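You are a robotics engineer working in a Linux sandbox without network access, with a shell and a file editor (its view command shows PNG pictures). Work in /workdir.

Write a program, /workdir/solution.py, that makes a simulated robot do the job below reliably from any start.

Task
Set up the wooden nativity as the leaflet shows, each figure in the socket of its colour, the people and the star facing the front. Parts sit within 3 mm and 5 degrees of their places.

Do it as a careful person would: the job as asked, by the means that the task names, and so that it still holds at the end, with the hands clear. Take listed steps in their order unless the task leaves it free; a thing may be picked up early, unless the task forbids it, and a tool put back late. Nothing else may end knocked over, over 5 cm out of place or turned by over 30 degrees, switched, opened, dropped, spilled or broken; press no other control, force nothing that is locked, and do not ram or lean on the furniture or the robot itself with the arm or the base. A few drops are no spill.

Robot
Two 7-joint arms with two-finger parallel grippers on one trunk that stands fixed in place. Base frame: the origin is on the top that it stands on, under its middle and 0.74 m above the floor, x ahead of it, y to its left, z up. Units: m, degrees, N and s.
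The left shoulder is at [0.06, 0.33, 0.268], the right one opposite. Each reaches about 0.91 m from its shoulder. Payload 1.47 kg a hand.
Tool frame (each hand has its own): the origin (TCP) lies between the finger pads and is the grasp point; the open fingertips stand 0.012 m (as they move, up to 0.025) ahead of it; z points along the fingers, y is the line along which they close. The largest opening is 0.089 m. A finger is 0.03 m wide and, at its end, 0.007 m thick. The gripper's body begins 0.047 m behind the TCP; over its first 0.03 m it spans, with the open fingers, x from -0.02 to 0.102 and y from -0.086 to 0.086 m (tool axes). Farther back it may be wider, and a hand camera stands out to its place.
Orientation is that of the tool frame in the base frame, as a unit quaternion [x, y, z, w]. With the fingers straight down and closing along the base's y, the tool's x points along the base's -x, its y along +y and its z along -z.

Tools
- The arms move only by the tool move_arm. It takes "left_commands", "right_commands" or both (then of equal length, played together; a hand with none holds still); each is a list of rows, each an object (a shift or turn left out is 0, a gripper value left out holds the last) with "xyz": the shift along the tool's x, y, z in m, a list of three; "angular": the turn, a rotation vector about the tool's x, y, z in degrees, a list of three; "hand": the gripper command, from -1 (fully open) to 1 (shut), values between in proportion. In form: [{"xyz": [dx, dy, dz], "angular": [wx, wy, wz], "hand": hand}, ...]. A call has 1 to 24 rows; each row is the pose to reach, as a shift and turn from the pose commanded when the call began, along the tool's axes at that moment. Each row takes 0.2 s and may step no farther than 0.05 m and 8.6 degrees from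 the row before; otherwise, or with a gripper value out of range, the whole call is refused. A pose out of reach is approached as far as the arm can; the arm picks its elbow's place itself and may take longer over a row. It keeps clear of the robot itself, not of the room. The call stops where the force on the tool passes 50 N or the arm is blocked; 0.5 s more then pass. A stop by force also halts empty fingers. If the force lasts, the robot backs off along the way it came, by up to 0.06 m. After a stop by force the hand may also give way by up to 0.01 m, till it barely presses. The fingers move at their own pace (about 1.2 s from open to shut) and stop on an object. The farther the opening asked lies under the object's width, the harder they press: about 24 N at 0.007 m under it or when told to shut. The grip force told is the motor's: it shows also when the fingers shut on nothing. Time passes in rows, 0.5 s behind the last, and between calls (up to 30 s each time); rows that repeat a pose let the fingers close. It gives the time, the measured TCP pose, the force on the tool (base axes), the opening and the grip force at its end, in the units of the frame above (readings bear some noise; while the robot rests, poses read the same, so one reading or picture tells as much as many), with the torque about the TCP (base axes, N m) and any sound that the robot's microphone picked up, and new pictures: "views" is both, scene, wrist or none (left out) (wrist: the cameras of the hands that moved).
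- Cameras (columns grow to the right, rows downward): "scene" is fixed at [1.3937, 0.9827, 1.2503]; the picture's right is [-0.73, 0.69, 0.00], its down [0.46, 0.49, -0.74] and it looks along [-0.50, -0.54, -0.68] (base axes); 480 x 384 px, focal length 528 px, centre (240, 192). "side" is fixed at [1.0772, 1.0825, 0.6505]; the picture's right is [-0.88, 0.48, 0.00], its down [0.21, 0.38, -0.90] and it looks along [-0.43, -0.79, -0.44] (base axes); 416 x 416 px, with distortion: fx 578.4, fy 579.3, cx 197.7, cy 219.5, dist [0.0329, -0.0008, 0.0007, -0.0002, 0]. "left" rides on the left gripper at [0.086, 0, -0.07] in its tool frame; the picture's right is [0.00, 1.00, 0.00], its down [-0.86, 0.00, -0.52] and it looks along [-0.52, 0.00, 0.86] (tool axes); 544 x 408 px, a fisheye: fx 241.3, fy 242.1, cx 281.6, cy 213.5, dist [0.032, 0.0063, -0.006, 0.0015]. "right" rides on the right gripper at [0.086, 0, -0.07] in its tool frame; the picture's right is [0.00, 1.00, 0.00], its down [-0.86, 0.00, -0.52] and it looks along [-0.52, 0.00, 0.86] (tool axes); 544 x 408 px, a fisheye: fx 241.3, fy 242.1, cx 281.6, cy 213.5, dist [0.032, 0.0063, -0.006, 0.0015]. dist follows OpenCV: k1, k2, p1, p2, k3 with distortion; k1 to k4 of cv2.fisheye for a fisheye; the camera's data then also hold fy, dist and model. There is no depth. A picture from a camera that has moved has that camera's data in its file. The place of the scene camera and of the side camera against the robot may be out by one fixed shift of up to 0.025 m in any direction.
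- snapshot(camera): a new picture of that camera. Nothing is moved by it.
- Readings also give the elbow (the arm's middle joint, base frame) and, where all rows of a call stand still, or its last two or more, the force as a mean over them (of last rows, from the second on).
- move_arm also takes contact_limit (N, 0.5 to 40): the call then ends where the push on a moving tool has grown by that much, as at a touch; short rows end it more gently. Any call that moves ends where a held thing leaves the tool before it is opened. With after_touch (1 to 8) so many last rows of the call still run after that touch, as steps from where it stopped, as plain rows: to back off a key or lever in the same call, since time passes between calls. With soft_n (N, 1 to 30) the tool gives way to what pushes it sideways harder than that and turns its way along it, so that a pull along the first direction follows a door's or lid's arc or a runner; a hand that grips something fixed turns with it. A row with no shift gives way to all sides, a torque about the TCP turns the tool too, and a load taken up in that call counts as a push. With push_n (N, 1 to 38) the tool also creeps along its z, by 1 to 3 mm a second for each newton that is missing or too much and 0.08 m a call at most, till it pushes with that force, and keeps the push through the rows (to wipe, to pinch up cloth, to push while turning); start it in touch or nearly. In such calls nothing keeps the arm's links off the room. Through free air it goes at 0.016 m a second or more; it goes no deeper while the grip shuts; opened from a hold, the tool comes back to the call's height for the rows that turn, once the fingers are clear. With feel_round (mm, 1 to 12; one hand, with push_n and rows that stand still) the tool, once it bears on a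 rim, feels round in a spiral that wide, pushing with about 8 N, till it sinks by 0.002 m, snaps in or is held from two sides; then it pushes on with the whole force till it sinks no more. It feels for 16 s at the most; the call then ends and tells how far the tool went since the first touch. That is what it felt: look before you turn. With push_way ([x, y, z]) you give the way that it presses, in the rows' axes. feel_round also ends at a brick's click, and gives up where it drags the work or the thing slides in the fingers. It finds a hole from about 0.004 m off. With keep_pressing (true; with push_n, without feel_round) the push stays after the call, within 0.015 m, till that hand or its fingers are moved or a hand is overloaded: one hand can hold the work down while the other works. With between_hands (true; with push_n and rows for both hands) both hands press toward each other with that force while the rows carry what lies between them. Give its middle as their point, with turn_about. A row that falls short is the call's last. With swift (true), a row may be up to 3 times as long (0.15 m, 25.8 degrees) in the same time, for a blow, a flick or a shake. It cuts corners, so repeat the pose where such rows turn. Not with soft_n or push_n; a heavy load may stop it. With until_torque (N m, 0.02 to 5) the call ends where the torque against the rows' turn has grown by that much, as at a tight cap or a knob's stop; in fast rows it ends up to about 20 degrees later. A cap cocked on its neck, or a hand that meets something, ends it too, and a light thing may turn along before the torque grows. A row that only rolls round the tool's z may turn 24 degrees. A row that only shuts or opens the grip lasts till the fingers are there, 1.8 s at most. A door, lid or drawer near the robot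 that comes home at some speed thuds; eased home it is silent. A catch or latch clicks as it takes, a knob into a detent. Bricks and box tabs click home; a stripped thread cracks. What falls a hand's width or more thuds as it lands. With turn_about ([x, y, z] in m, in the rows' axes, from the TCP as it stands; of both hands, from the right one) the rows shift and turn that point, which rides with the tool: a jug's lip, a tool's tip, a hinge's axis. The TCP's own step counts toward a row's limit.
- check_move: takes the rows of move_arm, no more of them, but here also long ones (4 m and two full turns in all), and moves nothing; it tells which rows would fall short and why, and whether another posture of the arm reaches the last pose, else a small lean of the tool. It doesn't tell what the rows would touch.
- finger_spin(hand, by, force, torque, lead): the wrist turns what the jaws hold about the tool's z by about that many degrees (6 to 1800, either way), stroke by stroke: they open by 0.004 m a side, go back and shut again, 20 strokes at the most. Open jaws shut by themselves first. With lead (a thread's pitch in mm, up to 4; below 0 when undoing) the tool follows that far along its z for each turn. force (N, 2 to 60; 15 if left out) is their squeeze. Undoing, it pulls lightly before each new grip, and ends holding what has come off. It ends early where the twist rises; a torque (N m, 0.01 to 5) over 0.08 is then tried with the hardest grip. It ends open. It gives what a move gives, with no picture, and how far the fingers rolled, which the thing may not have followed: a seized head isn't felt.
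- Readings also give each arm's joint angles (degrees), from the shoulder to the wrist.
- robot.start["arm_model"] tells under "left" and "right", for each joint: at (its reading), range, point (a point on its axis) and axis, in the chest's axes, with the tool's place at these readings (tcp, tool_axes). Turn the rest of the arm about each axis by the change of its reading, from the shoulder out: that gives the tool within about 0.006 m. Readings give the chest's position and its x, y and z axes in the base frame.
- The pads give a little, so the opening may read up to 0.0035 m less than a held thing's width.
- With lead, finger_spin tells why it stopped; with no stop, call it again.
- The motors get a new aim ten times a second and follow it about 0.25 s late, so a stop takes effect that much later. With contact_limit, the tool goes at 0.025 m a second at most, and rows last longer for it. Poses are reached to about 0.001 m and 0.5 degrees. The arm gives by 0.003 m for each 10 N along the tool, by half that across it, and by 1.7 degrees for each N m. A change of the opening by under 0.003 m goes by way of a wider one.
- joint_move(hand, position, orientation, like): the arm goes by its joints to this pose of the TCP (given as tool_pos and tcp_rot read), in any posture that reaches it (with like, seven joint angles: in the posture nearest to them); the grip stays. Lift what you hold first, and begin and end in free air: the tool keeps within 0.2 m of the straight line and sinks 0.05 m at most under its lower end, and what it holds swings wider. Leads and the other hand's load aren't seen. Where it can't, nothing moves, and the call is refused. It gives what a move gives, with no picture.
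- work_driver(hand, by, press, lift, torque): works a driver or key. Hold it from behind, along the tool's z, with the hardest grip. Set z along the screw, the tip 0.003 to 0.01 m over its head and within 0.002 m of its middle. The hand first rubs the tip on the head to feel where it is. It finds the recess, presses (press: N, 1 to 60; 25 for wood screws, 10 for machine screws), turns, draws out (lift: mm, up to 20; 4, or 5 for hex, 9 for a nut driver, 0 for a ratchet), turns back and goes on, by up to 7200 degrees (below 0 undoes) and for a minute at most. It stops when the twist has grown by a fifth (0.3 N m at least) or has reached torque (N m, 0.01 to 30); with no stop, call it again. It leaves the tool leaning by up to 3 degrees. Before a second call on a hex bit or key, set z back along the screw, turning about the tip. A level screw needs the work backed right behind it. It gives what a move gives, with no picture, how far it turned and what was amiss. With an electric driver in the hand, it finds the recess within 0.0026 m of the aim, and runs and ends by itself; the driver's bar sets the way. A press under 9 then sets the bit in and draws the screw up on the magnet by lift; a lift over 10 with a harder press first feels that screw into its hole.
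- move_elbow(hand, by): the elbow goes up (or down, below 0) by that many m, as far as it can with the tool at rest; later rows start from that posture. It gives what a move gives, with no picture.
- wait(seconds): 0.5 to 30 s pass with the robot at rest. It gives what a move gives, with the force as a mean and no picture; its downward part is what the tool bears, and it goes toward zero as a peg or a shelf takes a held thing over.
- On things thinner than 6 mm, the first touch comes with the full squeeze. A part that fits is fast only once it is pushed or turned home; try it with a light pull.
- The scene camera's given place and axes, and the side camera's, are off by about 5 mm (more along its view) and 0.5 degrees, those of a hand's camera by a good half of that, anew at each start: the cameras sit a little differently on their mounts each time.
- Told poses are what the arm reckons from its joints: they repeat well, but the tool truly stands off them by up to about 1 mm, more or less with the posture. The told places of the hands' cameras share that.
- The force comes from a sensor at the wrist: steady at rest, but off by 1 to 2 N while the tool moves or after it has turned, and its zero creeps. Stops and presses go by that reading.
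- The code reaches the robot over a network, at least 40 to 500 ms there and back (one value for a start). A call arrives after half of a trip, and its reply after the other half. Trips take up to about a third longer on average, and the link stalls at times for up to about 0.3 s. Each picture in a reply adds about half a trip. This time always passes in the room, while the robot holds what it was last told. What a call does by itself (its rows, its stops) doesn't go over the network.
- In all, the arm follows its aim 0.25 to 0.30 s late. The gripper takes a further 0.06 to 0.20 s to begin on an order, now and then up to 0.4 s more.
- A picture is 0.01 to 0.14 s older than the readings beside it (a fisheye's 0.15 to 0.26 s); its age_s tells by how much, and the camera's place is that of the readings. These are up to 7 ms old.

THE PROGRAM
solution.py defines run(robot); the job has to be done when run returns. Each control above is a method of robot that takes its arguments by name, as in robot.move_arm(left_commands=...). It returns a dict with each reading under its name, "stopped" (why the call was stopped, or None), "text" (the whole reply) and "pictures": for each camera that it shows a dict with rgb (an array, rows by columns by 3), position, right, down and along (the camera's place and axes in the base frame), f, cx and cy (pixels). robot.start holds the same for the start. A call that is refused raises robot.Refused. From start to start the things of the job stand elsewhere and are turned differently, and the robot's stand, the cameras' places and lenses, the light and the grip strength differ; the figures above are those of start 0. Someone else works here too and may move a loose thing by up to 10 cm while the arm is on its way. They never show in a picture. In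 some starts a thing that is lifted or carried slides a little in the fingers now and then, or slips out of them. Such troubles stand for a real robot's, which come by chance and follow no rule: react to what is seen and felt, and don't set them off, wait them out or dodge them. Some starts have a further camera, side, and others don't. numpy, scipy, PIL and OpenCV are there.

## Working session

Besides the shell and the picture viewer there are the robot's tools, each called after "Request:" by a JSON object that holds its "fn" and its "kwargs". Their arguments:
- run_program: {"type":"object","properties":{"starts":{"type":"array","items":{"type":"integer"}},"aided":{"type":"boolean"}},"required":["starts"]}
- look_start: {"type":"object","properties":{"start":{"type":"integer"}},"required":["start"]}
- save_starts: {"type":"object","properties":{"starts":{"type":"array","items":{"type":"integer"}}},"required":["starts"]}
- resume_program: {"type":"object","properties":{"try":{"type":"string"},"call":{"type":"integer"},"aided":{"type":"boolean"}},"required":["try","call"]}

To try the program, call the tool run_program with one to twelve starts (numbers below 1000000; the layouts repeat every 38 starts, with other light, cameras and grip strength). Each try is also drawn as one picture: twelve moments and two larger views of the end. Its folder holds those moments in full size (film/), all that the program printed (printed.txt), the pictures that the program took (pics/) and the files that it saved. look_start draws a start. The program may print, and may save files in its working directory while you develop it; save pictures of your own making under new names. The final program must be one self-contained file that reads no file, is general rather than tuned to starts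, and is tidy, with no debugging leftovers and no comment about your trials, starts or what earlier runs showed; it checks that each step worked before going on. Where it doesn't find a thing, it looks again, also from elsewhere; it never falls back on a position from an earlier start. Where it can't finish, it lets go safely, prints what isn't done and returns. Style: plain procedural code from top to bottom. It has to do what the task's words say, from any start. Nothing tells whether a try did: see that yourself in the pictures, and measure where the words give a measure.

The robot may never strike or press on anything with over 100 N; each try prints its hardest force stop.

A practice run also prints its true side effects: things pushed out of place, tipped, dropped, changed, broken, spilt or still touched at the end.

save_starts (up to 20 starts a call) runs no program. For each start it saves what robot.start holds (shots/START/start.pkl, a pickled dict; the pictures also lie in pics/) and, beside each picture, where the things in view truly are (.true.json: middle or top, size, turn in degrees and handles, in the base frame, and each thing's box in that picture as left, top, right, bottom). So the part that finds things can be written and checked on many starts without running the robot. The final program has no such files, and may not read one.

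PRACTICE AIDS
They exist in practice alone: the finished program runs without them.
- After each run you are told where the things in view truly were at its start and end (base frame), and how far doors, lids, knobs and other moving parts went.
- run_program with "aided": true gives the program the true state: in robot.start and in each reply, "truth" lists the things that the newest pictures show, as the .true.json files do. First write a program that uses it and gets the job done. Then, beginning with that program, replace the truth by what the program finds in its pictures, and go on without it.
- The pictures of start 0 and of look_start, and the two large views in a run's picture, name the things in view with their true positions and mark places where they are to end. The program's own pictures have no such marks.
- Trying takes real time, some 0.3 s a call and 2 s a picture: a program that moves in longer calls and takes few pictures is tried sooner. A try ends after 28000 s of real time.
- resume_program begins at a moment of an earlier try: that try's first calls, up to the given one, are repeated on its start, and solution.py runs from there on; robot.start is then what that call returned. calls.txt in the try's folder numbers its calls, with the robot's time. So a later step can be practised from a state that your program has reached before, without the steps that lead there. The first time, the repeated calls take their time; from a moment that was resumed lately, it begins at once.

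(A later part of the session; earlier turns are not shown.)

```bash
cd /workdir && cat src/30_vision.py src/40_find.py
```

```text
# ---------------------------------------------------------------- pictures

def project(view, points):
    """Where points appear in a hand camera's fisheye picture."""
    local = (points - view.pose[:3, 3]) @ view.pose[:3, :3]
    off_axis = np.sqrt(local[..., 0] ** 2 + local[..., 1] ** 2) + 1e-9
    angle = np.minimum(np.arctan2(off_axis, local[..., 2]), 1.6)
    square, (k1, k2, k3, k4) = angle * angle, view.dist
    bent = angle * (1 + square * (k1 + square * (k2 + square * (k3 + square * k4))))
    return local[..., :2] * (bent / off_axis)[..., None] * view.focal + view.centre


def sample(image, pixels):
    grid = np.asarray(pixels, np.float32).reshape(len(pixels), -1, 2)
    values = cv2.remap(image, grid, None, cv2.INTER_LINEAR)
    return values.reshape(pixels.shape[:-1] + image.shape[2:])


def nearest_pixels(image, pixels):
    """Rows and columns of the nearest pixels; outside the picture, those of its border."""
    return (np.clip(pixels[..., 1] + 0.5, 0, image.shape[0] - 1).astype(int),
            np.clip(pixels[..., 0] + 0.5, 0, image.shape[1] - 1).astype(int))


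def look_up(image, pixels):
    return image[nearest_pixels(image, pixels)]


TINTS = (16, 64, 40)


def tint_numbers(rgb):
    """Each colour's cell in a table of brightness, redness and yellowness."""
    red, green, blue = np.moveaxis(np.sqrt(np.clip(rgb, 0, 1) + 0.02), -1, 0)
    cells = ((red + green + blue) / 3 * 16, (red - green + 0.24) / 0.012, (green - blue + 0.24) / 0.02)
    return np.ravel_multi_index([cell.astype(int) for cell in cells], TINTS, mode="clip")


def tint_shares(tints):
    counts = np.bincount(tints, minlength=np.prod(TINTS)).reshape(TINTS)
    return gaussian_filter(counts.astype(np.float32) / len(tints), 0.6).ravel()


@functools.cache
def paint_shares():
    """For each paint, how often it shows each tint under changing light."""
    random, count = np.random.default_rng(0), 60000
    blends = random.dirichlet([0.6, 0.8, 0.5], count)
    gains = np.exp(random.normal(0, 0.08, (count, 1)) + random.normal(0, 0.012, (count, 3)))
    grain = random.normal(0, 1.5, (count, 3))
    return np.array([tint_shares(tint_numbers((blends @ looks * gains + grain) / 255))
                     for looks in PAINT.values()])


def make_view(picture, mount, opening):
    """A picture with its camera; mount is how the camera truly sits against its told pose."""
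    told = shift(*np.array(picture["position"]) * 1000)
    axes = np.c_[picture["right"], picture["down"], picture["along"]]
    told[:3, :3] = Rotation.from_matrix(axes).as_matrix()
    rgb = np.asarray(picture["rgb"], np.float32) / 255
    view = Record(told=told, pose=told @ mount, rgb=rgb, light=cv2.GaussianBlur(rgb ** 2.2, (0, 0), 0.6),
                  focal=np.array([picture["f"], picture["fy"]]), dist=np.array(picture["dist"]),
                  centre=np.array([picture["cx"], picture["cy"]]) - 0.5)
    rows, columns = np.indices(rgb.shape[:2])
    clear = np.hypot(columns - view.centre[0], rows - view.centre[1]) < 1.11 * view.focal[0]
    clear = np.pad(clear[4:-4, 4:-4], 4).astype(np.uint8)
    steps = np.array(list(itertools.product(np.linspace(-1, 1, 5), repeat=3)))
    for middle, half in zip(*hand_boxes(opening)):
        if abs(middle[0]) < 10:
            outline = project(view, moved(view.pose @ inverse(CAMERA), middle + half * steps))
            outline = cv2.convexHull(outline.astype(np.int32))
            cv2.fillConvexPoly(clear, outline, 0)
    view.clear = cv2.erode(clear, np.ones((5, 5), np.uint8)) > 0
    view.tints = tint_numbers(rgb)
    down, right = np.gradient(np.log(view.light + 0.01), axis=(0, 1))
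    ways = (down - 1j * right) ** 2  # Squared, so that a line has one value whichever way it runs.
    view.lines = gaussian_filter(view.clear * ways.sum(2) / (abs(ways).sum(2) + 0.03), 0.8)
    return view


def hidden(eye, points, triangles, slack=0.6):
    """Which points have one of the triangles between themselves and the eye."""
    rays, spokes = (points - eye).astype(np.float32), (triangles - eye).astype(np.float32)
    walls = np.cross(spokes[:, [1, 2, 0]], spokes[:, [2, 0, 1]])
    volumes = (walls[:, 0] * spokes[:, 0]).sum(1)
    walls = walls[volumes < -1e-3] / volumes[volumes < -1e-3, None, None]
    u, v, w = (rays @ walls[:, i].T for i in range(3))
    beyond = 1 + slack / np.linalg.norm(rays, axis=1, keepdims=True)
    return ((u > 0) & (v > 0) & (w > 0) & (u + v + w > beyond)).any(1)


def in_sight(view, shape, pose, points, others):
    """Which of a shape's points the camera sees; others are (shape, pose) that may be in the way."""
    eye, world = view.pose[:3, 3], moved(pose, points)
    seen = look_up(view.clear, project(view, world))
    for other, place in [(shape, pose)] + list(others):
        middle = moved(place, other.middle) - eye
        near = seen & (np.linalg.norm(np.cross(unit(world - eye), middle), axis=1) < other.radius)
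        if near.any():
            back = inverse(place)
            seen[near] = ~hidden(moved(back, eye), moved(back, world[near]), other.solid)
    return seen


def expected_edges(view, shape, pose, others):
    """Points on the outlines, creases and painted borders that a view should show."""
    edges, eye = shape.edges, moved(inverse(pose), view.pose[:3, 3])
    facing = (unit(eye - shape.corners[:, 0]) * shape.normals).sum(1)[edges.faces]
    outline = (facing[:, 0] * facing[:, 1] < 0) & ~edges.flat
    painted = edges.paints[:, 0] != edges.paints[:, 1]
    chosen = np.flatnonzero(outline | ((facing.min(1) > 0.2) & (painted | edges.sharp)))
    rays = edges.points[chosen] - eye
    spans = np.linalg.norm(np.cross(edges.ways[chosen], rays), axis=1) / (rays ** 2).sum(1)
    run = np.cumsum(spans * edges.lengths[chosen] * view.focal[0])
    chosen = chosen[np.unique(run // max(2.0, run[-1] / 700), return_index=True)[1]]
    chosen = chosen[in_sight(view, shape, pose, edges.points[chosen], others)]
    points, ways = edges.points[chosen], edges.ways[chosen]
    near_side = facing[chosen].argmax(1)
    outward = unit(np.cross(ways, points - eye))
    inner = shape.corners[edges.faces[chosen, near_side]].mean(1) - points
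    outward *= -np.sign((outward * inner).sum(1))[:, None]
    past = eye + (points + 0.7 * outward - eye) * 3
    free = outline[chosen] & ~hidden(eye, past, shape.solid)
    return Record(points=points, ways=ways, outward=outward, free=free,
                  inside=edges.paints[chosen, near_side], flat=edges.flat[chosen],
                  outside=np.where(painted[chosen] & ~outline[chosen],
                                   edges.paints[chosen, 1 - near_side], -1),
                  weights=np.where(free | painted[chosen], 1.0, 0.35))


def find_edges(view, pose, edges, reach):
    """Note, across each expected edge, where the picture has edges and how well they suit it."""
    edges.pixels = project(view, moved(pose, edges.points))
    along = unit(project(view, moved(pose, edges.points + 0.1 * edges.ways)) - edges.pixels)
    outward = project(view, moved(pose, edges.points + 0.1 * edges.outward)) - edges.pixels
    edges.across = unit(outward - along * (outward * along).sum(1, keepdims=True))
    steps = np.arange(-reach - 1, reach + 1.1, 0.5)
    line = edges.pixels[:, None] + edges.across[:, None] * steps[:, None]
    light = sum(sample(view.light, line + along[:, None] * aside) for aside in (-1, 0, 1)) / 3
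    rise = light[:, 2:] - light[:, :-2]
    slope = np.linalg.norm(rise / np.sqrt(light.mean(1, keepdims=True) + 0.01), axis=2)
    before, here, after = slope[:, :-2], slope[:, 1:-1], slope[:, 2:]
    peak = (here > before) & (here >= after)
    edges.offsets = steps[2:-2] + peak * 0.25 * (after - before) / np.maximum(
        2 * here - before - after, 1e-9)
    change = (rise / (light[:, 2:] + light[:, :-2] + 0.012))[:, 1:-1]
    contrast = (change ** 2).sum(2)
    edges.merits = peak * contrast / (contrast + 0.1 ** 2) * look_up(view.clear, line[:, 2:-2])

    inside, outside = LIT[edges.inside], LIT[edges.outside]
    agreement = (unit(change) * unit((outside - inside) / (outside + inside))[:, None]).sum(2)
    known = (edges.outside >= 0) & (edges.inside != PAINTS.index("hole"))
    edges.merits[known] *= np.clip(0.3 + agreement[known], 0.02, 1)


def match_edges(view, pose, edges, blur):
    """For each edge: how many pixels off the likeliest picture edge lies, and how sure that is."""
    now = ((project(view, moved(pose, edges.points)) - edges.pixels) * edges.across).sum(1)
    misses = edges.offsets - now[:, None]
    votes = edges.merits ** 2 * np.exp(-0.5 * (misses / blur) ** 2)
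    total = votes.sum(1) + 1e-9
    return (votes * misses).sum(1) / total, total / (total + 0.1)


def nudged(pose, frame, change):
    """A pose after a small shift and turn (six numbers) along and about the axes of a frame."""
    return frame @ shift(*change[:3]) @ turn(*change[3:]) @ inverse(frame) @ pose


def edge_slopes(view, pose, edges, frame):
    """How far each edge moves across itself, in pixels, for each of the six numbers of a nudge."""
    world = moved(pose, edges.points)
    pixels = project(view, world[:, None] + np.r_[np.zeros((1, 3)), np.eye(3) * 0.01])
    pull = ((pixels[:, 1:] - pixels[:, :1]) * edges.across[:, None]).sum(2) * 100
    lever = np.radians(np.cross(world - frame[:3, 3], pull))
    return np.c_[pull @ frame[:3, :3], lever @ frame[:3, :3]]


def fit(shape, pose, views, play, others=(), frame=None, reaches=(6, 3)):
    """Fit a shape's edges to the views.

    play is how far the pose may be off, along and about the axes of the frame (by default the
    base's axes at the shape's origin).  The result has the pose, the share of the edges that the
    pictures bear out, their number, and the doubt that is left in the six numbers.
    """
    frame = shift(*pose[:3, 3]) if frame is None else frame
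    stiffness = np.diag(1 / np.maximum(play, 1e-4) ** 2)
    start, change, sights, normal = pose, np.zeros(6), [], stiffness
    for reach in reaches:
        sights = [(view, expected_edges(view, shape, pose, others)) for view in views]
        sights = [(view, edges) for view, edges in sights if len(edges.points) > 5]
        for view, edges in sights:
            find_edges(view, pose, edges, reach)
            edges.slopes = edge_slopes(view, pose, edges, frame)
        for blur in np.repeat(np.geomspace(reach / 2, max(reach / 6, 0.55), 3), 2):
            normal, pull = stiffness.copy(), -stiffness @ change
            for view, edges in sights:
                misses, trust = match_edges(view, pose, edges, blur)
                weighted = edges.slopes.T * trust * edges.weights / max(blur, 1) ** 2
                normal += weighted @ edges.slopes
                pull += weighted @ misses
            change += np.linalg.solve(normal, pull)
            pose = nudged(start, frame, change)
    borne_out = count = 0.0
    for view, edges in sights:
        edges.misses, edges.trust = match_edges(view, pose, edges, 0.5)
        borne_out += edges.trust @ edges.weights
        count += edges.weights.sum()
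    return Record(pose=pose, support=borne_out / (count + 5), count=count, sights=sights,
                  change=change, doubt=np.linalg.inv(normal))


def calibrate(arm, plinth, views, others):
    """Find how a hand's camera sits on its mount, from its views of the plinth."""
    def as_pose(numbers):
        return shift(*numbers[:3]) @ turn(*numbers[3:])

    def misses(numbers):
        place = plinth.pose @ shift(*numbers[6:8]) @ turn(z=numbers[8])
        rows = [numbers[:6] / (5, 5, 5, 1, 1, 1)]
        for view, found, weight in sightings:
            pose = view.told @ as_pose(numbers[:6]) @ inverse(view.pose) @ found.pose
            rows.append(weight @ np.r_[pose[:3, 3] - place[:3, 3], turn_between(place, pose)])
        return np.concatenate(rows)

    wobble = np.diag([0.3, 0.3, 0.3, 0.08, 0.08, 0.08]) ** 2
    for reaches in ((10, 5, 3), (5, 3)):
        fits = [fit(plinth.shape, plinth.pose, [view], (3, 3, 3, 0.4, 0.4, 0.6), others, reaches=reaches)
                for view in views]
        sightings = [(view, found, np.linalg.cholesky(np.linalg.inv(found.doubt + wobble)).T)
                     for view, found in zip(views, fits) if found.support > 0.45 and found.count > 250]
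        numbers = least_squares(misses, np.zeros(9), loss="soft_l1", f_scale=2).x
        arm.mount = as_pose(numbers[:6])
        arm.rest = misses(numbers)[6:].reshape(-1, 6), [round(f.support, 2) for f in fits], numbers  #D
        plinth.pose = plinth.pose @ shift(*numbers[6:8]) @ turn(z=numbers[8])
        for view in views:
            view.pose = view.told @ arm.mount
    return len(sightings)


# ---------------------------------------------------------------- finding things

def in_the_way(job, thing):
    """The known things, as (shape, pose), that can hide this one."""
    return [(other.shape, other.pose) for other in job.things.values()
            if other is not thing and other.pose is not None]


def depth_picture(view, others):
    """For each pixel: the distance to the known thing that it shows, and that thing's number."""
    depths = np.where(view.clear, 2000, 0).astype(np.float32)
    owners = np.full(depths.shape, -1, np.int8)
    for number, (shape, pose) in enumerate(others):
        points = moved(pose, shape.skin.points)
        pixels = project(view, points)
        seen = look_up(view.clear, pixels)
        is_slab = shape.high[2] < 30 and shape.radius > 150
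        if seen.any() and not is_slab:
            distances = np.linalg.norm(points[seen] - view.pose[:3, 3], axis=1)
            spots = np.full(depths.shape, 2000, np.float32)
            np.minimum.at(spots, nearest_pixels(spots, pixels[seen]), distances)
            spread = np.sqrt(shape.skin.area / len(points)) * view.focal[0] / np.median(distances)
            spots = cv2.erode(spots, np.ones((2 * round(0.7 * spread) + 1,) * 2))
            owners[spots < depths] = number
            depths = np.minimum(depths, spots)
    return depths, owners


def colour_clues(shape, view, others):
    """A view with the odds for each of a shape's paints, as against the ground and the known things."""
    shares, used = paint_shares(), np.unique(shape.skin.paints)
    grounds = [number for number in map(PAINTS.index, GROUNDS) if number not in used]
    anything, likes = shares.mean(0)[view.tints] + 1e-6, shares[grounds][:, view.tints]
    nearby = [cv2.blur(share, (61, 61)) + 0.01 for share in likes / (likes.sum(0) + anything)]
    wanted = (0.8 * shares[used] + 0.15 * shares[used].mean(0))[:, view.tints]
    odds = np.log(0.25 + wanted / ((likes * nearby).sum(0) + 0.6 * anything))
    depths, owners = depth_picture(view, others)
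    width = int(90 * view.focal[0] / view.pose[2, 3])
    for paint, picture in zip(used, odds):
        if shape.radius < 92:
            picture -= np.maximum(cv2.blur(picture, (width, width)) + 0.5, 0)
        explained = np.array([paint in other.skin.paints for other, _ in others] + [False])[owners]
        picture[explained & (picture > 0)] = 0
    return Record(view=view, odds=odds, depths=depths, lines=view.lines * (owners < 0))


def colour_score(shape, poses, clues, count):
    """For each pose: how strongly the colours speak for the shape there, and how many pixels it covers."""
    skin, turns = shape.skin, poses[:, :3, :3].swapaxes(1, 2)
    points, normals = skin.points[:count] @ turns + poses[:, None, :3, 3], skin.normals[:count] @ turns
    paints, score, covered = np.unique(skin.paints, return_inverse=True)[1][:count], 0, 0
    for clue in clues:
        rays, pixels = clue.view.pose[:3, 3] - points, nearest_pixels(clue.depths, project(clue.view, points))
        distances = np.sqrt(np.einsum("ijk,ijk->ij", rays, rays))
        areas = np.maximum(np.einsum("ijk,ijk->ij", rays, normals), 0) / distances ** 3
        areas *= (distances < clue.depths[pixels] - 4) * (clue.view.focal[0] ** 2 * skin.area / len(paints))
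        score = score + (areas * clue.odds[(paints, *pixels)]).sum(1)
        covered = covered + areas.sum(1)
    return score, covered


def line_score(shape, poses, clues, count):
    """For each pose: how well the lines in the pictures run along the shape's sharp and painted edges."""
    edges, turns = shape.edges, poses[:, :3, :3].swapaxes(1, 2)
    run = np.cumsum(edges.lengths * (edges.sharp | edges.flat))
    chosen = np.searchsorted(run, (np.arange(count) + 0.5) * run[-1] / count)
    points, ways = edges.points[chosen] @ turns + poses[:, None, :3, 3], edges.ways[chosen] @ turns
    normals, score = [shape.normals[faces] @ turns for faces in edges.faces[chosen].T], 0
    for clue in clues:
        front, back = (np.einsum("ijk,ijk->ij", clue.view.pose[:3, 3] - points, sides) > 0 for sides in normals)
        pixels = project(clue.view, points)
        along = (project(clue.view, points + ways) - pixels) @ (1, 1j) + 1e-6
        lines = (look_up(clue.lines, pixels) * along.conj() / along).real
        score += (lines * abs(along) * (front | back)).sum(1) * run[-1] / count
    return score


def rests(thing, fallen):
    """The ways in which a thing can rest on a level surface, its middle over the origin."""
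    attitudes = [np.eye(4)]
    if fallen:
        rolls = range(0, 360, 30 if thing.kind in PEOPLE else 90)
        others = [turn(x=180)] + [turn(x=90) @ turn(z=roll) for roll in rolls]
        heights = [np.ptp(moved(attitude, thing.shape.solid)[..., 2]) for attitude in others]
        attitudes += [np.eye(4)] + list(itertools.compress(others, heights < 1.7 * np.min(heights)))
    return np.array([shift(*-moved(attitude, thing.shape.middle)[:2],
                           -moved(attitude, thing.shape.solid)[..., 2].min()) @ attitude
                     for attitude in attitudes])


def likely_poses(job, thing, clues, area, fallen):
    """A few poses in an area that the pictures speak for.

    A guess is (x, y, yaw, way of resting, level).  Guesses begin with one point of the skin at a
    spot where the views agree on its paint, and the best of them are bred for some rounds.
    """
    shape, random, room = thing.shape, job.random, surroundings(job, thing)
    attitudes = rests(thing, fallen)

    def as_poses(guesses):
        poses = np.tile(np.eye(4), (len(guesses), 1, 1))
        poses[:, :3, :3] = Rotation.from_rotvec(guesses[:, 2:3] * UP, degrees=True).as_matrix()
        poses[:, :3, 3] = np.c_[guesses[:, :2], levels(guesses)]
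        return poses @ attitudes[guesses[:, 3].astype(int)]

    def levels(guesses):
        return np.where(guesses[:, 4] > 0.5, thing.level, ground(room, guesses[:, :3] * (1, 1, 0), rim=0))

    def scores(guesses, samples, with_lines):
        batches = np.array_split(as_poses(guesses), len(guesses) * samples // 15000 + 1)
        return np.concatenate([colour_score(shape, poses, clues, samples)[0]
                               + (3 * line_score(shape, poses, clues, samples) if with_lines else 0)
                               for poses in batches])

    x0, x1, y0, y1 = area
    count = int((x1 - x0) * (y1 - y0) / 6) + 20000
    guesses = random.uniform((x0, y0, 0, 0, 0), (x1, y1, 0, len(attitudes), 1), (count, 5))
    anchors = random.integers(0, len(shape.skin.points), count)
    heights = np.array([moved(attitude, shape.skin.points)[:, 2] for attitude in attitudes])
    spots = np.c_[guesses[:, :2], levels(guesses) + heights[guesses[:, 3].astype(int), anchors]]
    paints, heat = np.unique(shape.skin.paints, return_inverse=True)[1][anchors], np.zeros(count)
    for clue in clues:
        pixels = nearest_pixels(clue.depths, project(clue.view, spots))
        in_front = np.linalg.norm(spots - clue.view.pose[:3, 3], axis=1) < clue.depths[pixels] - 4
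        heat += clue.odds[(paints, *pixels)] * in_front
    hottest = np.argsort(-heat)[:count // 12]
    cells = np.c_[spots[hottest] // (shape.radius / 8), paints[hottest]]
    hottest = np.repeat(hottest[np.sort(np.unique(cells, axis=0, return_index=True)[1])[:500]], 15)
    guesses = guesses[hottest]
    guesses[:, 2] = random.uniform(-180, 180, len(guesses))
    poses = as_poses(guesses)
    placed = (poses[:, :2, :3] @ shape.skin.points[anchors[hottest], :, None])[..., 0] + poses[:, :2, 3]
    guesses[:, :2] += spots[hottest, :2] - placed

    step, detail = min(shape.radius / 3, 9 + shape.radius / 20), 1 + int(shape.radius / 70)
    for samples, kept, scatter in ((25, 70, 1), (50, 25, 0.6), (80, 14, 0.35), (120, 9, 0.2), (200, 7, 0.1), (300, 5, 0)):
        guesses, best = guesses[np.argsort(-scores(guesses, samples * detail, scatter < 1))], []
        while len(guesses) and len(best) < kept:
            best.append(guesses[0])
            off = guesses - guesses[0]
            guesses = guesses[(np.hypot(off[:, 0], off[:, 1]) > step) | (abs((off[:, 2] + 180) % 360 - 180) > 50)
                              | (guesses[:, 3] // 1 != guesses[0, 3] // 1)]
        children = np.repeat(best, 24, axis=0)
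        children[:, :3] += random.normal(0, scatter, (len(children), 3)) * (0.7 * step, 0.7 * step, 25 / detail)
        children[::5, 2] += 180
        children[::3, 4] = random.random(len(children[::3]))
        guesses = np.r_[best, children]
    return as_poses(np.array(best))


def turn_to_marks(thing, pose, views, others):
    """Turn a thing about its axis to where its painted marks show; also tell how plainly they do."""
    shape, edges = thing.shape, thing.shape.edges
    points, faces = edges.points[edges.flat], edges.faces[edges.flat, 0]
    outward = np.cross(edges.ways[edges.flat], shape.normals[faces])
    outward *= np.sign(((points - shape.corners[faces].mean(1)) * outward).sum(1))[:, None]
    expected = unit(np.log(LIT[edges.paints[edges.flat, 0]] / LIT[edges.paints[edges.flat, 1]]))
    yaws = np.arange(0, 360, 2 if thing.kind in PEOPLE else 180)
    poses = np.array([pose @ turn(z=yaw) for yaw in yaws])
    turns, scores = poses[:, :3, :3].swapaxes(1, 2), np.zeros(len(poses))
    inner, outer = ((points + aside * outward) @ turns + pose[:3, 3] for aside in (-1.1, 1.6))
    for view in views:
        rays, pixels = view.pose[:3, 3] - inner, project(view, inner)
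        distances = np.linalg.norm(rays, axis=2)
        weights = np.maximum((rays * (shape.normals[faces] @ turns)).sum(2) / distances - 0.2, 0)
        weights *= (distances < look_up(depth_picture(view, others)[0], pixels)) * (view.focal[0] / distances) ** 2
        contrast = np.log((sample(view.light, pixels) + 0.005) / (sample(view.light, project(view, outer)) + 0.005))
        scores += (weights * (np.tanh(2 * (contrast * expected).sum(2)) - 0.2)) @ edges.lengths[edges.flat]
    best = scores.argmax()
    return poses[best], scores[best] - scores[abs((yaws - yaws[best] + 180) % 360 - 180) > 35].max()


def refit(job, thing, pose, views, reaches=(5, 3), seated=False):
    """Fit a thing that stands or lies somewhere; plain tells how surely the views show its front."""
    others, plain = in_the_way(job, thing), np.inf
    nearest = min(gap(view.pose, pose)[0] for view in views)
    views = [view for view in views if gap(view.pose, pose)[0] < max(1.6 * nearest, 380) + thing.shape.radius]
    play = (0.5, 0.5, 1.5, 1, 1, 8) if seated else (3, 3, 0, 0, 0, 8) if tilt(pose) < 1.5 else (3, 3, 0.2, 3, 3, 8)
    found = fit(thing.shape, pose, views, play, others, reaches=reaches)
    if thing.kind in MARKED:
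        turned, plain = turn_to_marks(thing, found.pose, views, others)
        found = fit(thing.shape, turned, views, play, others, reaches=(3,))
    found.plain = plain
    return found


def search(job, thing, views, area=TABLE, fallen=False):
    """Look for a thing in some views: the best fit, or None."""
    shape, room = thing.shape, surroundings(job, thing)
    clues = [colour_clues(shape, view, in_the_way(job, thing)) for view in views]

    def judged(pose):
        found = refit(job, thing, pose, views, (8, 5, 3) if shape.radius > 150 else (5, 3))
        (score,), (covered,) = colour_score(shape, found.pose[None], clues, 1500)
        found.colour = score / (covered + 30)
        found.sound = (room.tree.query(moved(found.pose, shape.cloud))[0] < 4).mean() < 0.25 or thing.kind == "baby"
        found.merit = score + 8 * (found.support - 0.25) * found.count - 1e6 * (not found.sound)
        return found

    fits = [judged(pose) for pose in likely_poses(job, thing, clues, area, fallen)]
    pose = max(fits, key=lambda found: found.merit).pose
    about = shift(*moved(pose, shape.middle))
    ray = sum(unit(view.pose[:3, 3] - pose[:3, 3]) / gap(view.pose, pose)[0] ** 3 for view in views)
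    foot = moved(pose, shape.solid)[..., 2].min()
    fits += [judged(shift(*ray / ray[2] * (level - foot)) @ pose)
             for level in (thing.level, float(ground(room, about[:3, 3], rim=0)))]
    fits.append(judged(about @ turn(z=180) @ inverse(about) @ pose))
    best = max(fits, key=lambda found: found.merit)
    job.last = best  #D
    note(job, "search", thing.name, best.pose[:3, 3], heading(best.pose[:3, 0]), tilt(best.pose), "sup", best.support, best.count, "col", best.colour, "plain", best.plain)  #D
    return best if best.sound and best.support > 0.4 and best.colour > 0.3 - best.support and best.count > 60 else None


def search_leaflet(shape, left_views, right_views):
    """Find the leaflet, which the arms have to clear: the slope on whose print both hands agree."""
    for view in left_views + right_views:
        shade, clear = np.log(view.light.sum(2) + 0.01), view.clear.astype(np.float32)
        fine, coarse = (gaussian_filter(shade * clear, blur) / (gaussian_filter(clear, blur) + 1e-6)
                        for blur in (2.5, 8))
        view.pattern = np.tanh(6 * (fine - coarse)) * clear
    sheet = moved(turn(x=-LEAFLET_LEAN), np.mgrid[-440:441:10, :1, 20:270:10].T[:, 0])

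    def agreement(x, yaw):
        pose = shift(x) @ turn(z=yaw)
        left, right = (np.mean([sample(view.pattern, project(view, moved(pose, sheet))) for view in views], 0)
                       for views in (left_views, right_views))
        along = np.convolve((left * right).mean(0), np.ones(42) / 42, "same")
        return along.max(), pose @ shift(sheet[0, along.argmax(), 0])

    score, pose = max((agreement(x, yaw) for x in range(140, 460, 5) for yaw in range(44, 137, 2)),
                      key=lambda guess: guess[0])
    fits = [fit(shape, pose @ shift(aside), left_views + right_views, (6, 1, 0, 0, 0, 1), frame=pose)
            for aside in range(-42, 43, 7)]
    search_leaflet.info = score, pose, [f.support for f in fits]  #D
    return max(fits, key=lambda found: found.support).pose if score > 0.06 else None
```

```bash
cd /workdir && cat src/50_arm.py src/60_look.py
```

```text
# ---------------------------------------------------------------- the arms

def make_arm(start, hand):
    """An arm's chain of joints, from the model that the robot gives at the start."""
    model, chest = start["arm_model"][hand], shift(*np.array(start["chest position"]) * 1000)
    chest[:3, :3] = np.transpose(start["chest axes"])
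    points = moved(chest, np.array(model["point"]) * 1000)
    axes = unit(np.array(model["axis"]) @ chest[:3, :3].T)
    twists = np.zeros((7, 4, 4))
    twists[:, :3, :3] = np.cross(np.eye(3), axes[:, None])
    twists[:, :3, 3] = np.cross(points, axes)
    return Record(hand=hand, points=points, axes=axes, twists=twists, zero=np.array(model["at"]),
                  zero_tool=told_tool(start, hand), limits=np.transpose(model["range"]),
                  mount=np.eye(4), load=None, grip=None, parked=False)


def told_tool(reply, hand):
    pose = shift(*np.array(reply[hand + "_tool_pos"]) * 1000)
    pose[:3, :3] = Rotation.from_quat(reply[hand + "_tcp_rot"]).as_matrix()
    return pose


def take_readings(job, reply):
    """Note a reply's readings, and tell why the call stopped, if it did."""
    for hand, arm in job.arms.items():
        arm.tool, arm.joints = told_tool(reply, hand), np.array(reply[hand + "_joint angles"])
        arm.opening = reply[hand + "_grip_width"] * 1000
        arm.force = np.array(reply[hand + "_wrist_force"])  #D
        if arm.load:
            arm.load.pose = arm.tool @ inverse(arm.grip.pose)
    job.time = reply["time"]  #D
    return reply["stopped"]


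def arm_frames(arm, postures):
    """For each posture: the tool's pose, a point on each joint's axis, and these axes."""
    angles = np.radians(np.atleast_2d(postures) - arm.zero)[..., None, None]
    steps = np.eye(4) + np.sin(angles) * arm.twists + (1 - np.cos(angles)) * (arm.twists @ arm.twists)
    frames = np.stack(list(itertools.accumulate(steps.swapaxes(0, 1), np.matmul)), 1)
    points = (frames[..., :3, :3] @ arm.points[..., None])[..., 0] + frames[..., :3, 3]
    return frames[:, -1] @ arm.zero_tool, points, (frames[..., :3, :3] @ arm.axes[..., None])[..., 0]


def solve_postures(arm, goal, seeds, swivel=1.0):
    """The postures that reach a pose from these seeds, well inside the joints' ranges.

    With a small swivel the third joint, which swings the elbow sideways, stays near its seed.
    """
    postures, ease = np.array(np.atleast_2d(seeds), float), np.array([1, 1, swivel, 1, 1, 1, 1])
    for _ in range(30):
        tools, points, axes = arm_frames(arm, postures)
        turns = Rotation.from_matrix(goal[:3, :3] @ tools[:, :3, :3].swapaxes(1, 2)).as_rotvec()
        misses = np.c_[goal[:3, 3] - tools[:, :3, 3], 300 * turns]
        if abs(misses).max() < 0.5:
            break
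        slopes = np.dstack([np.cross(axes, tools[:, None, :3, 3] - points), 300 * axes]) * ease[:, None]
        pulls = np.linalg.solve(slopes.swapaxes(1, 2) @ slopes + 100 * np.eye(6), misses[..., None])
        steps = np.degrees(slopes @ pulls)[..., 0] * ease
        postures += steps / np.maximum(abs(steps).max(1, keepdims=True) / 30, 1)
    postures = (postures + 180) % 360 - 180
    good = (abs(misses).max(1) < 1) & (joint_margin(arm, postures) > 4)
    return postures[good]


def joint_margin(arm, postures):
    """How far the joints are from their stops, and the elbow from being stretched."""
    stops = np.minimum(postures - arm.limits[0], arm.limits[1] - postures).min(-1)
    return np.minimum(stops, postures[..., 3] - STRETCHED)


def stretch(arm, tools):
    """How far from the shoulder the wrist has to be, at the least, for these poses of the tool."""
    spans = arm.points[1] - tools[..., :3, 3] + 265 * tools[..., :3, 2]
    along = (spans * tools[..., :3, 2]).sum(-1)
    return np.hypot(along, np.sqrt((spans ** 2).sum(-1) - along ** 2) - 76)


def best_posture(arm, goals, room):
    """An easy posture for the first of some poses from which the arm goes through them all, or None."""
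    swing = heading(goals[0][:3, 3] - arm.points[0]) * np.sign(arm.axes[0, 2])
    seeds = [(swing, 20, swivel, 95, wrist, 65, 0) for swivel in (0, -30, 30, -60, 60)
             for wrist in ((0,) if goals[0][2, 2] < -0.8 else (0, -90, 90))]
    postures = solve_postures(arm, goals[0], seeds, swivel=0.05)
    strain = abs(postures[:, 2]) + 0.2 * abs(postures[:, 4]) - 3 * np.minimum(joint_margin(arm, postures), 20)
    for posture in postures[np.argsort(strain)]:
        path = [posture]
        for goal in goals[1:]:
            path += list(solve_postures(arm, goal, path[-1]))
        if len(path) == len(goals) and abs(path - posture).max() < 70 and arm_clearance(arm, path, room) > 8:
            return posture
    return None


# ---------------------------------------------------------------- keeping clear

def arm_balls(arm, postures):
    """Middles and radii of balls that hold the arm's links, from the upper arm to the wrist."""
    tools, points, _ = arm_frames(arm, postures)
    wrist = [tools[:, :3, 3] - back * tools[:, :3, 2] for back in (265, 160)]
    links = [(points[:, 1], points[:, 3], (0.35, 0.5, 0.65, 0.8, 1), 68),
             (points[:, 3], points[:, 4], (0.2, 0.4, 0.55, 0.7, 0.85, 1), 58), (*wrist, (0, 0.3, 0.7, 1), 48)]
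    balls = [(a + share * (b - a), radius) for a, b, shares, radius in links for share in shares]
    return np.stack([middle for middle, _ in balls], 1), np.array([radius for _, radius in balls])


def surroundings(job, without=None):
    """What the robot has to keep clear of: points on the things, and the slabs that they stand on."""
    things = [thing for thing in job.things.values() if thing.pose is not None and thing is not without]
    cloud = np.concatenate([moved(thing.pose, thing.shape.cloud) for thing in things
                            if thing.name not in ("plinth", "rack")] + [np.zeros((1, 3))])
    slabs = [(inverse(thing.pose), thing.pose[2, 3], slab)
             for thing in things for slab in SLABS.get(thing.name, ())]
    return Record(cloud=cloud, tree=cKDTree(cloud), slabs=slabs)


def ground(room, points, rim=4):
    """The height of the table, or of the slab that lies on it, under each point."""
    heights = np.zeros(np.shape(points)[:-1])
    for back, level, (x0, x1, y0, y1, top) in room.slabs:
        x, y, _ = np.moveaxis(moved(back, points), -1, 0)
        over = (x > x0 - rim) & (x < x1 + rim) & (y > y0 - rim) & (y < y1 + rim)
        heights = np.maximum(heights, (top + level) * over)
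    return heights


def arm_clearance(arm, postures, room):
    middles, radii = arm_balls(arm, postures)
    return (np.minimum(room.tree.query(middles)[0], middles[..., 2] - ground(room, middles)) - radii).min()


def box_clearance(pose, boxes, room):
    """How far boxes, given in the axes of a pose, are from the things and from the ground."""
    middles, halves = boxes
    points = moved(inverse(pose), room.cloud)
    near = ((points > (middles - halves).min(0) - 30) & (points < (middles + halves).max(0) + 30)).all(1)
    excess = abs(points[near, None] - middles) - halves
    apart = np.linalg.norm(np.maximum(excess, 0), axis=2) + np.minimum(excess.max(2), 0)
    corners = moved(pose, middles[:, None] + halves[:, None] * CORNERS)
    return apart.min(initial=30), (corners[..., 2] - ground(room, corners)).min()


def load_box(shape):
    return shape.middle[None], (shape.high - shape.middle)[None]


def swing_clearances(job, arm, first, last, room):
    """The clearance of the arm, its hand and its load, all along a move by the joints."""
    postures = np.linspace(first, last, 2 + int(abs(last - first) @ (1, 1, 0.7, 0.7, 0.5, 0.5, 0.2) / 3))
    others, radii = arm_balls(job.arms[OTHER[arm.hand]], job.arms[OTHER[arm.hand]].joints)
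    others, radii = np.r_[others[0], [moved(job.arms[OTHER[arm.hand]].tool, (20, 0, -60))]], np.r_[radii, 100]
    clearances = []
    for posture, tool in zip(postures, arm_frames(arm, postures)[0]):
        gaps = [*box_clearance(tool, hand_boxes(arm.opening), room), arm_clearance(arm, posture, room) + 12,
                (np.linalg.norm(others - moved(tool, (20, 0, -60)), axis=1) - radii).min() - 100]
        if arm.load:
            gaps += box_clearance(tool @ inverse(arm.grip.pose), load_box(arm.load.shape), room)
        clearances.append(min(gaps))
    return np.array(clearances)


# ---------------------------------------------------------------- moving

def row_to(arm, goal, opening=None):
    step = inverse(arm.tool) @ goal
    row = {"xyz": (step[:3, 3] / 1000).tolist(), "angular": turn_between(np.eye(4), step).tolist()}
    if opening is not None:
        row["hand"] = float(np.clip(1 - 2 * opening / WIDEST, -1, 1))
    return row


def between(first, second, share):
    pose = turn(*share * turn_between(first, second)) @ first
    pose[:3, 3] = first[:3, 3] + share * (second[:3, 3] - first[:3, 3])
    return pose


def glide(job, arm, goals, pace=30.0, opening=None, rest=0, **limits):
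    """Move in straight lines through some poses, pace mm a row; tell why it stopped, if it did."""
    path = [arm.tool]
    for goal in goals:
        first, (distance, angle) = path[-1], gap(path[-1], goal)
        count = int(max(distance / pace, angle / min(pace, 7))) + 1
        path += [between(first, goal, (i + 1) / count) for i in range(count)]
    path = path[1:] + path[-1:] * rest
    for first in range(0, len(path), 24):
        rows = [row_to(arm, pose, opening) for pose in path[first:first + 24]]
        stopped = take_readings(job, job.robot.move_arm(**{arm.hand + "_commands": rows}, **limits))
        if stopped or gap(arm.tool, path[first:first + 24][-1])[0] > 8:
            note(job, "  glide stopped", str(stopped)[:90], arm.force)  #D
            return stopped or "fell short"
    return None


def set_fingers(job, arm, opening):
    rows = [row_to(arm, arm.tool, opening)]
    take_readings(job, job.robot.move_arm(**{arm.hand + "_commands": rows}))


def press_down(job, arm, wiggle):
    """Push lightly down on what the hand holds, either giving way sideways or going round in small rings."""
    rows, how = [row_to(arm, arm.tool)] * 9, {"push_n": 8, "soft_n": 2}
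    if wiggle:
        rings = np.r_[ring(0, 0, 1.1, 8), ring(0, 0, 1.9, 12), np.zeros((3, 2))]
        rows, how = [row_to(arm, shift(*aside) @ arm.tool) for aside in rings], {"push_n": 4}
    take_readings(job, job.robot.move_arm(**{arm.hand + "_commands": rows}, **how,
                                          push_way=(-arm.tool[2, :3]).tolist()))


def raised_posture(arm, posture, height):
    """A posture with the tool as in this one but higher up, and drawn in where the reach needs it."""
    tool = arm_frames(arm, posture)[0][0]
    inward = unit((arm.points[0] - tool[:3, 3]) * (1, 1, 0))
    for drawn in (0, 40, 80, 130):
        goal = shift(*drawn * inward[:2], max(height - tool[2, 3], 0)) @ tool
        for found in solve_postures(arm, goal, posture, swivel=0.05):
            return found
    return posture


def find_route(job, arm, goals):
    """Postures that lead, over whatever stands in the way, to the first of some poses; or None."""
    room = surroundings(job, arm.load)
    posture = best_posture(arm, goals, room)
    if posture is None:
        return None
    routes = [[]]
    for height in (150, 210, 280, 350):
        start, end = (raised_posture(arm, ends, height) for ends in (arm.joints, posture))
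        routes += [[start], [end], [start, end]]
    routes += [[start, np.r_[UPRIGHT[:6], posture[6]], end]]
    best, best_spare = None, -10
    for route in routes:
        stops = [arm.joints] + route + [posture]
        gaps = np.concatenate([swing_clearances(job, arm, a, b, room) for a, b in zip(stops, stops[1:])])
        ramp = 3.0 * np.arange(len(gaps)) - 4
        spare = (gaps - np.minimum(22, np.minimum(gaps[0] + ramp, max(gaps[-1], 8) + ramp[::-1]))).min()
        if spare > best_spare and gaps.min() > min(gaps[0] - 2, 2):
            best, best_spare = stops[1:], spare
        if best_spare >= 0:
            break
    job.spare = best_spare  #D
    return best


def travel(job, arm, goals, route=None):
    """Go through free air to the first of some poses, in a posture that suits them all."""
    route = route or find_route(job, arm, goals)
    if route is None:
        raise RuntimeError("no way is free")
    arm.parked = False
    for stop in route:
        tool = goals[0] if stop is route[-1] else arm_frames(arm, stop)[0][0]
        if stop is route[-1] or min(abs(stop - arm.joints).max(), abs(stop - route[-1]).max()) > 1:
            reply = job.robot.joint_move(
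                hand=arm.hand, position=(tool[:3, 3] / 1000).tolist(), like=stop.tolist(),
                orientation=Rotation.from_matrix(tool[:3, :3]).as_quat().tolist())
            note(job, "  travel", arm.hand, tool[:3, 3].round(), stop.round(), round(abs(reply[arm.hand + "_joint angles"] - stop).max()), round(reply["time"] - job.time, 1), round(job.spare))  #D
            if take_readings(job, reply):
                raise RuntimeError("the arm was stopped: " + reply["stopped"])


def make_way(job, arm):
    """Take the other arm aside, unless it holds something."""
    other = job.arms[OTHER[arm.hand]]
    if not other.parked and not other.load:
        travel(job, other, [tool_pose((370, 470 * SIDE[other.hand], 290), 25 * SIDE[other.hand])])
        other.parked = True


# ---------------------------------------------------------------- looking

def look(job, arm):
    return make_view(job.robot.snapshot(camera=arm.hand)["pictures"][arm.hand], arm.mount, arm.opening)


def look_from(job, arm, poses):
    """Views from those of some poses that the arm can get to."""
    views = []
    for pose in poses:
        route = find_route(job, arm, [pose])
        if route:
            travel(job, arm, [pose], route)
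            views.append(look(job, arm))
    return views


def look_at(job, point, side, distance=160, best_lean=0):
    """A view of a point, with a free hand, from as near to this side of it as can be done."""
    options = []
    for swing, (lean, dip), farther in itertools.product(
            (0, -20, 20, -45, 45, -75, 75, -120, 120), ((0, 0), (-30, 0), (-20, 0), (-10, -4), (20, 6), (35, 6)), (0, 25, 60, 130)):
        tool = tool_pose(point, side + swing, lean)
        tool = tool @ shift(*-moved(CAMERA @ turn(x=-dip), (0, 0, distance + farther)))
        cost = abs(swing) / 15 + farther / 50 + abs(lean - best_lean) / 5
        options += [(cost + effort(arm, tool) + 1.5 * arm.parked, arm, tool)
                    for arm in job.arms.values() if not arm.load]
    room = surroundings(job)
    for cost, arm, tool in sorted(options, key=lambda option: option[0]):
        if (cost < np.inf and min(box_clearance(tool, hand_boxes(arm.opening), room)) > 14
                and best_posture(arm, [tool], room) is not None):
            make_way(job, arm)
            for view in look_from(job, arm, [tool]):
                return view
    raise RuntimeError("there is nowhere to look from")


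def survey_views(job, arm):
    """Views of all of the table on one arm's side."""
    side = SIDE[arm.hand]
    return look_from(job, arm, [tool_pose((x, y * side, z), yaw * side) for x, y, z, yaw in (
        (570, 190, 200, -20), (600, 340, 180, 0), (540, 470, 200, 25), (430, 320, 200, 0), (380, 470, 200, 90))])


def add_thing(job, name, kind, level):
    job.things[name] = Record(name=name, kind=kind, shape=job.shapes[kind], level=level, pose=None)
    return job.things[name]


def update(job, thing, pose):
    """Note where a thing is now; what stands on the plinth goes along with it."""
    if thing.kind == "plinth" and thing.pose is not None:
        for part in job.parts:
            if part.pose is not None and on_plinth(job, part.pose) and not is_held(job, part):
                part.pose = pose @ inverse(thing.pose) @ part.pose
    thing.pose = pose


def is_held(job, thing):
    return any(arm.load is thing for arm in job.arms.values())


def on_plinth(job, pose):
    x, y, _ = moved(inverse(job.things["plinth"].pose), pose[:3, 3])
    return abs(x) < 160 and abs(y) < 95


def survey(job):
    """Find the plinth and the leaflet, set both cameras right on the plinth, and find the parts."""
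    plinth, leaflet = add_thing(job, "plinth", "plinth", 0), add_thing(job, "leaflet", "leaflet", 0)
    high = {hand: [] for hand in HANDS}
    for inward in (0, 70, -60):
        for hand, arm in job.arms.items():
            high[hand] += look_from(job, arm, [tool_pose((540, (300 - inward) * SIDE[hand], 260), 0), tool_pose(
                (510, (240 - inward) * SIDE[hand], 240), 35 * SIDE[hand], -18)])
        leaflet.pose = search_leaflet(leaflet.shape, high["left"], high["right"])
        note(job, "leaflet", leaflet.pose is not None and (leaflet.pose[:3, 3], heading(leaflet.pose[:3, 0])), search_leaflet.info[0])  #D
        found = search(job, plinth, high["left"] + high["right"])
        plinth.pose = found and found.pose
        if plinth.pose is not None and leaflet.pose is not None:
            break
    else:
        raise RuntimeError("the plinth or the leaflet is not to be seen")

    views = []
    for hand in ("right", "left"):
        arm, side = job.arms[hand], SIDE[hand]
        make_way(job, arm)
        near = look_from(job, arm, [
            tool_pose(plinth.pose[:3, 3] + (x, y * side, z), yaw * side, lean) for x, y, z, yaw, lean in (
                (-10, 40, 200, 90, 10), (30, 60, 130, 45, -20), (10, 0, 170, 0, 0), (0, -10, 150, -90, 0))])
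        if calibrate(arm, plinth, near, in_the_way(job, plinth)) < 2:
            raise RuntimeError("the plinth is not to be seen well")
        note(job, "mount", hand, arm.rest[2], np.array(arm.rest[1]), abs(arm.rest[0]).max(1))  #D
        high[hand][0].pose = high[hand][0].told @ arm.mount
        views += high[hand][:1] + survey_views(job, arm)

    for part in sorted(job.parts, key=lambda part: FIND_ORDER.index(part.kind)):
        found = search(job, part, views)
        part.pose = found and found.pose
        if part.kind == "roof" and found:
            add_thing(job, "rack", "rack", 0).pose = shift(z=-part.pose[2, 3]) @ part.pose


def see_plinth(job, view, trust_plinth=False):
    """Make the plinth and this view of it agree, by correcting either the plinth's pose or the view's."""
    plinth = job.things["plinth"]
    level = shift(*plinth.pose[:2, 3]) @ turn(z=heading(plinth.pose[:3, 0]))
    found = fit(plinth.shape, level, [view], (2, 2, 0.8, 0.25, 0.25, 1), in_the_way(job, plinth),
                reaches=(8, 4, 2))
    note(job, "  plinth", found.change, found.support, round(found.count))  #D
    if found.count < 45:
        return
    if found.support < 0.3:
        job.plinth_in_doubt = True
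        raise RuntimeError("the plinth is no longer where it was")
    if trust_plinth:
        view.pose = plinth.pose @ inverse(found.pose) @ view.pose
    else:
        update(job, plinth, found.pose)


def find_plinth_again(job):
    """Look for the plinth round where it was, by its sockets and its outline."""
    plinth = job.things["plinth"]
    views = [look_at(job, plinth.pose[:3, 3], heading(-plinth.pose[:3, 1]) + side, 300) for side in (-50, 50)]
    found = fit(plinth.shape, plinth.pose, views, (3, 3, 0, 0, 0, 2), in_the_way(job, plinth), reaches=(8, 4, 3))
    if found.support < 0.4:
        found = search(job, plinth, views, around(plinth.pose, 300))
    if not found:
        raise RuntimeError("the plinth is not to be seen")
    update(job, plinth, found.pose)
    job.plinth_in_doubt = False


def around(pose, distance):
    return pose[0, 3] - distance, pose[0, 3] + distance, pose[1, 3] - distance, pose[1, 3] + distance


def places(job, part):
    """The poses in which a part is where the leaflet shows it."""
    plinth = job.things["plinth"].pose
    under = [job.things[name].pose[:3, 3] - moved(plinth, job.things[name].place) for name in part.under]
    place = shift(*np.mean(under or [np.zeros(3)], axis=0)[:2]) @ plinth @ shift(*part.place)
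    return [place @ turn(z=yaw) for yaw in range(0, 360, LOOKS_THE_SAME_AFTER.get(part.kind, 360))]


def off_its_place(job, part):
    """How far a part is from its place, and how far it is turned against it."""
    distance, angle = min((gap(part.pose, place) for place in places(job, part)), key=lambda off: off[1])
    return distance, tilt(part.pose) if part.kind == "post" else angle


def see_again(job, part, view):
    """Fit a part where it is believed to be, or else tilted or not fully seated; None if it isn't there."""
    distance = off_its_place(job, part)[0]
    found = refit(job, part, part.pose, [view], seated=distance < 3)
    if found.support < 0.6:
        seat = shift(*places(job, part)[0][:3, 3] - part.pose[:3, 3]) @ part.pose
        starts = [shift(z=height) @ seat for height in (0, 6, 12)] if distance < 15 else [part.pose]
        fits = [refit(job, part, start, [view], (8, 5, 3), seated=True) for start in starts]
        found = max(fits + [found], key=lambda other: other.support + 0.12 * (other is found))
    note(job, "  see", part.name, found.pose[:3, 3] - part.pose[:3, 3], turn_between(part.pose, found.pose), "sup", found.support, round(found.count), "plain", found.plain)  #D
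    return found if found.support > 0.42 and found.count > 30 else None


def hunt(job, part):
    """Find a part that isn't where it was, standing or fallen: first near by, then anywhere."""
    views, found = [], None
    if part.pose is not None:
        point = part.pose[:3, 3] * (1, 1, 0) + 20 * UP
        for sides in ((-55, 55), (0, 130, -130)):
            if not found:
                views += [look_at(job, point, side, 260) for side in sides]
                found = search(job, part, views, around(part.pose, 150 + part.shape.radius), fallen=True)
    for arm in job.arms.values():
        if not found:
            make_way(job, arm)
            views += survey_views(job, arm)
            found = search(job, part, views, fallen=True)
    part.pose = found and found.pose
    if not found:
        raise RuntimeError("it is not to be seen")


def locate(job, part):
    """Look closely at a part, till it is sure where it is and which way it faces."""
    views, swings = [], iter((120, -120, 60, -60, 180, 30))
    if part.pose is None:
        hunt(job, part)
    for _ in range(6):
        middle = moved(part.pose, part.shape.middle)
        front = heading(-part.pose[:3, 1]) if part.kind in MARKED or on_plinth(job, part.pose) else 0
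        if any(faces(view, middle, front) for view in views):
            front += next(swings)
        views.append(look_at(job, middle, front, max(140, 2 * part.shape.radius), -30 * (part.kind in PEOPLE)))
        if on_plinth(job, part.pose):
            see_plinth(job, views[-1])
        found = see_again(job, part, views[-1])
        if not found:
            hunt(job, part)
            views = []
            continue
        part.pose = found.pose
        if found.plain > 3:
            return
    raise RuntimeError("it is not clear how it stands")


def faces(view, point, side):
    return unit((view.pose[:3, 3] - point) * (1, 1, 0)) @ bearing(side) > 0.9
```

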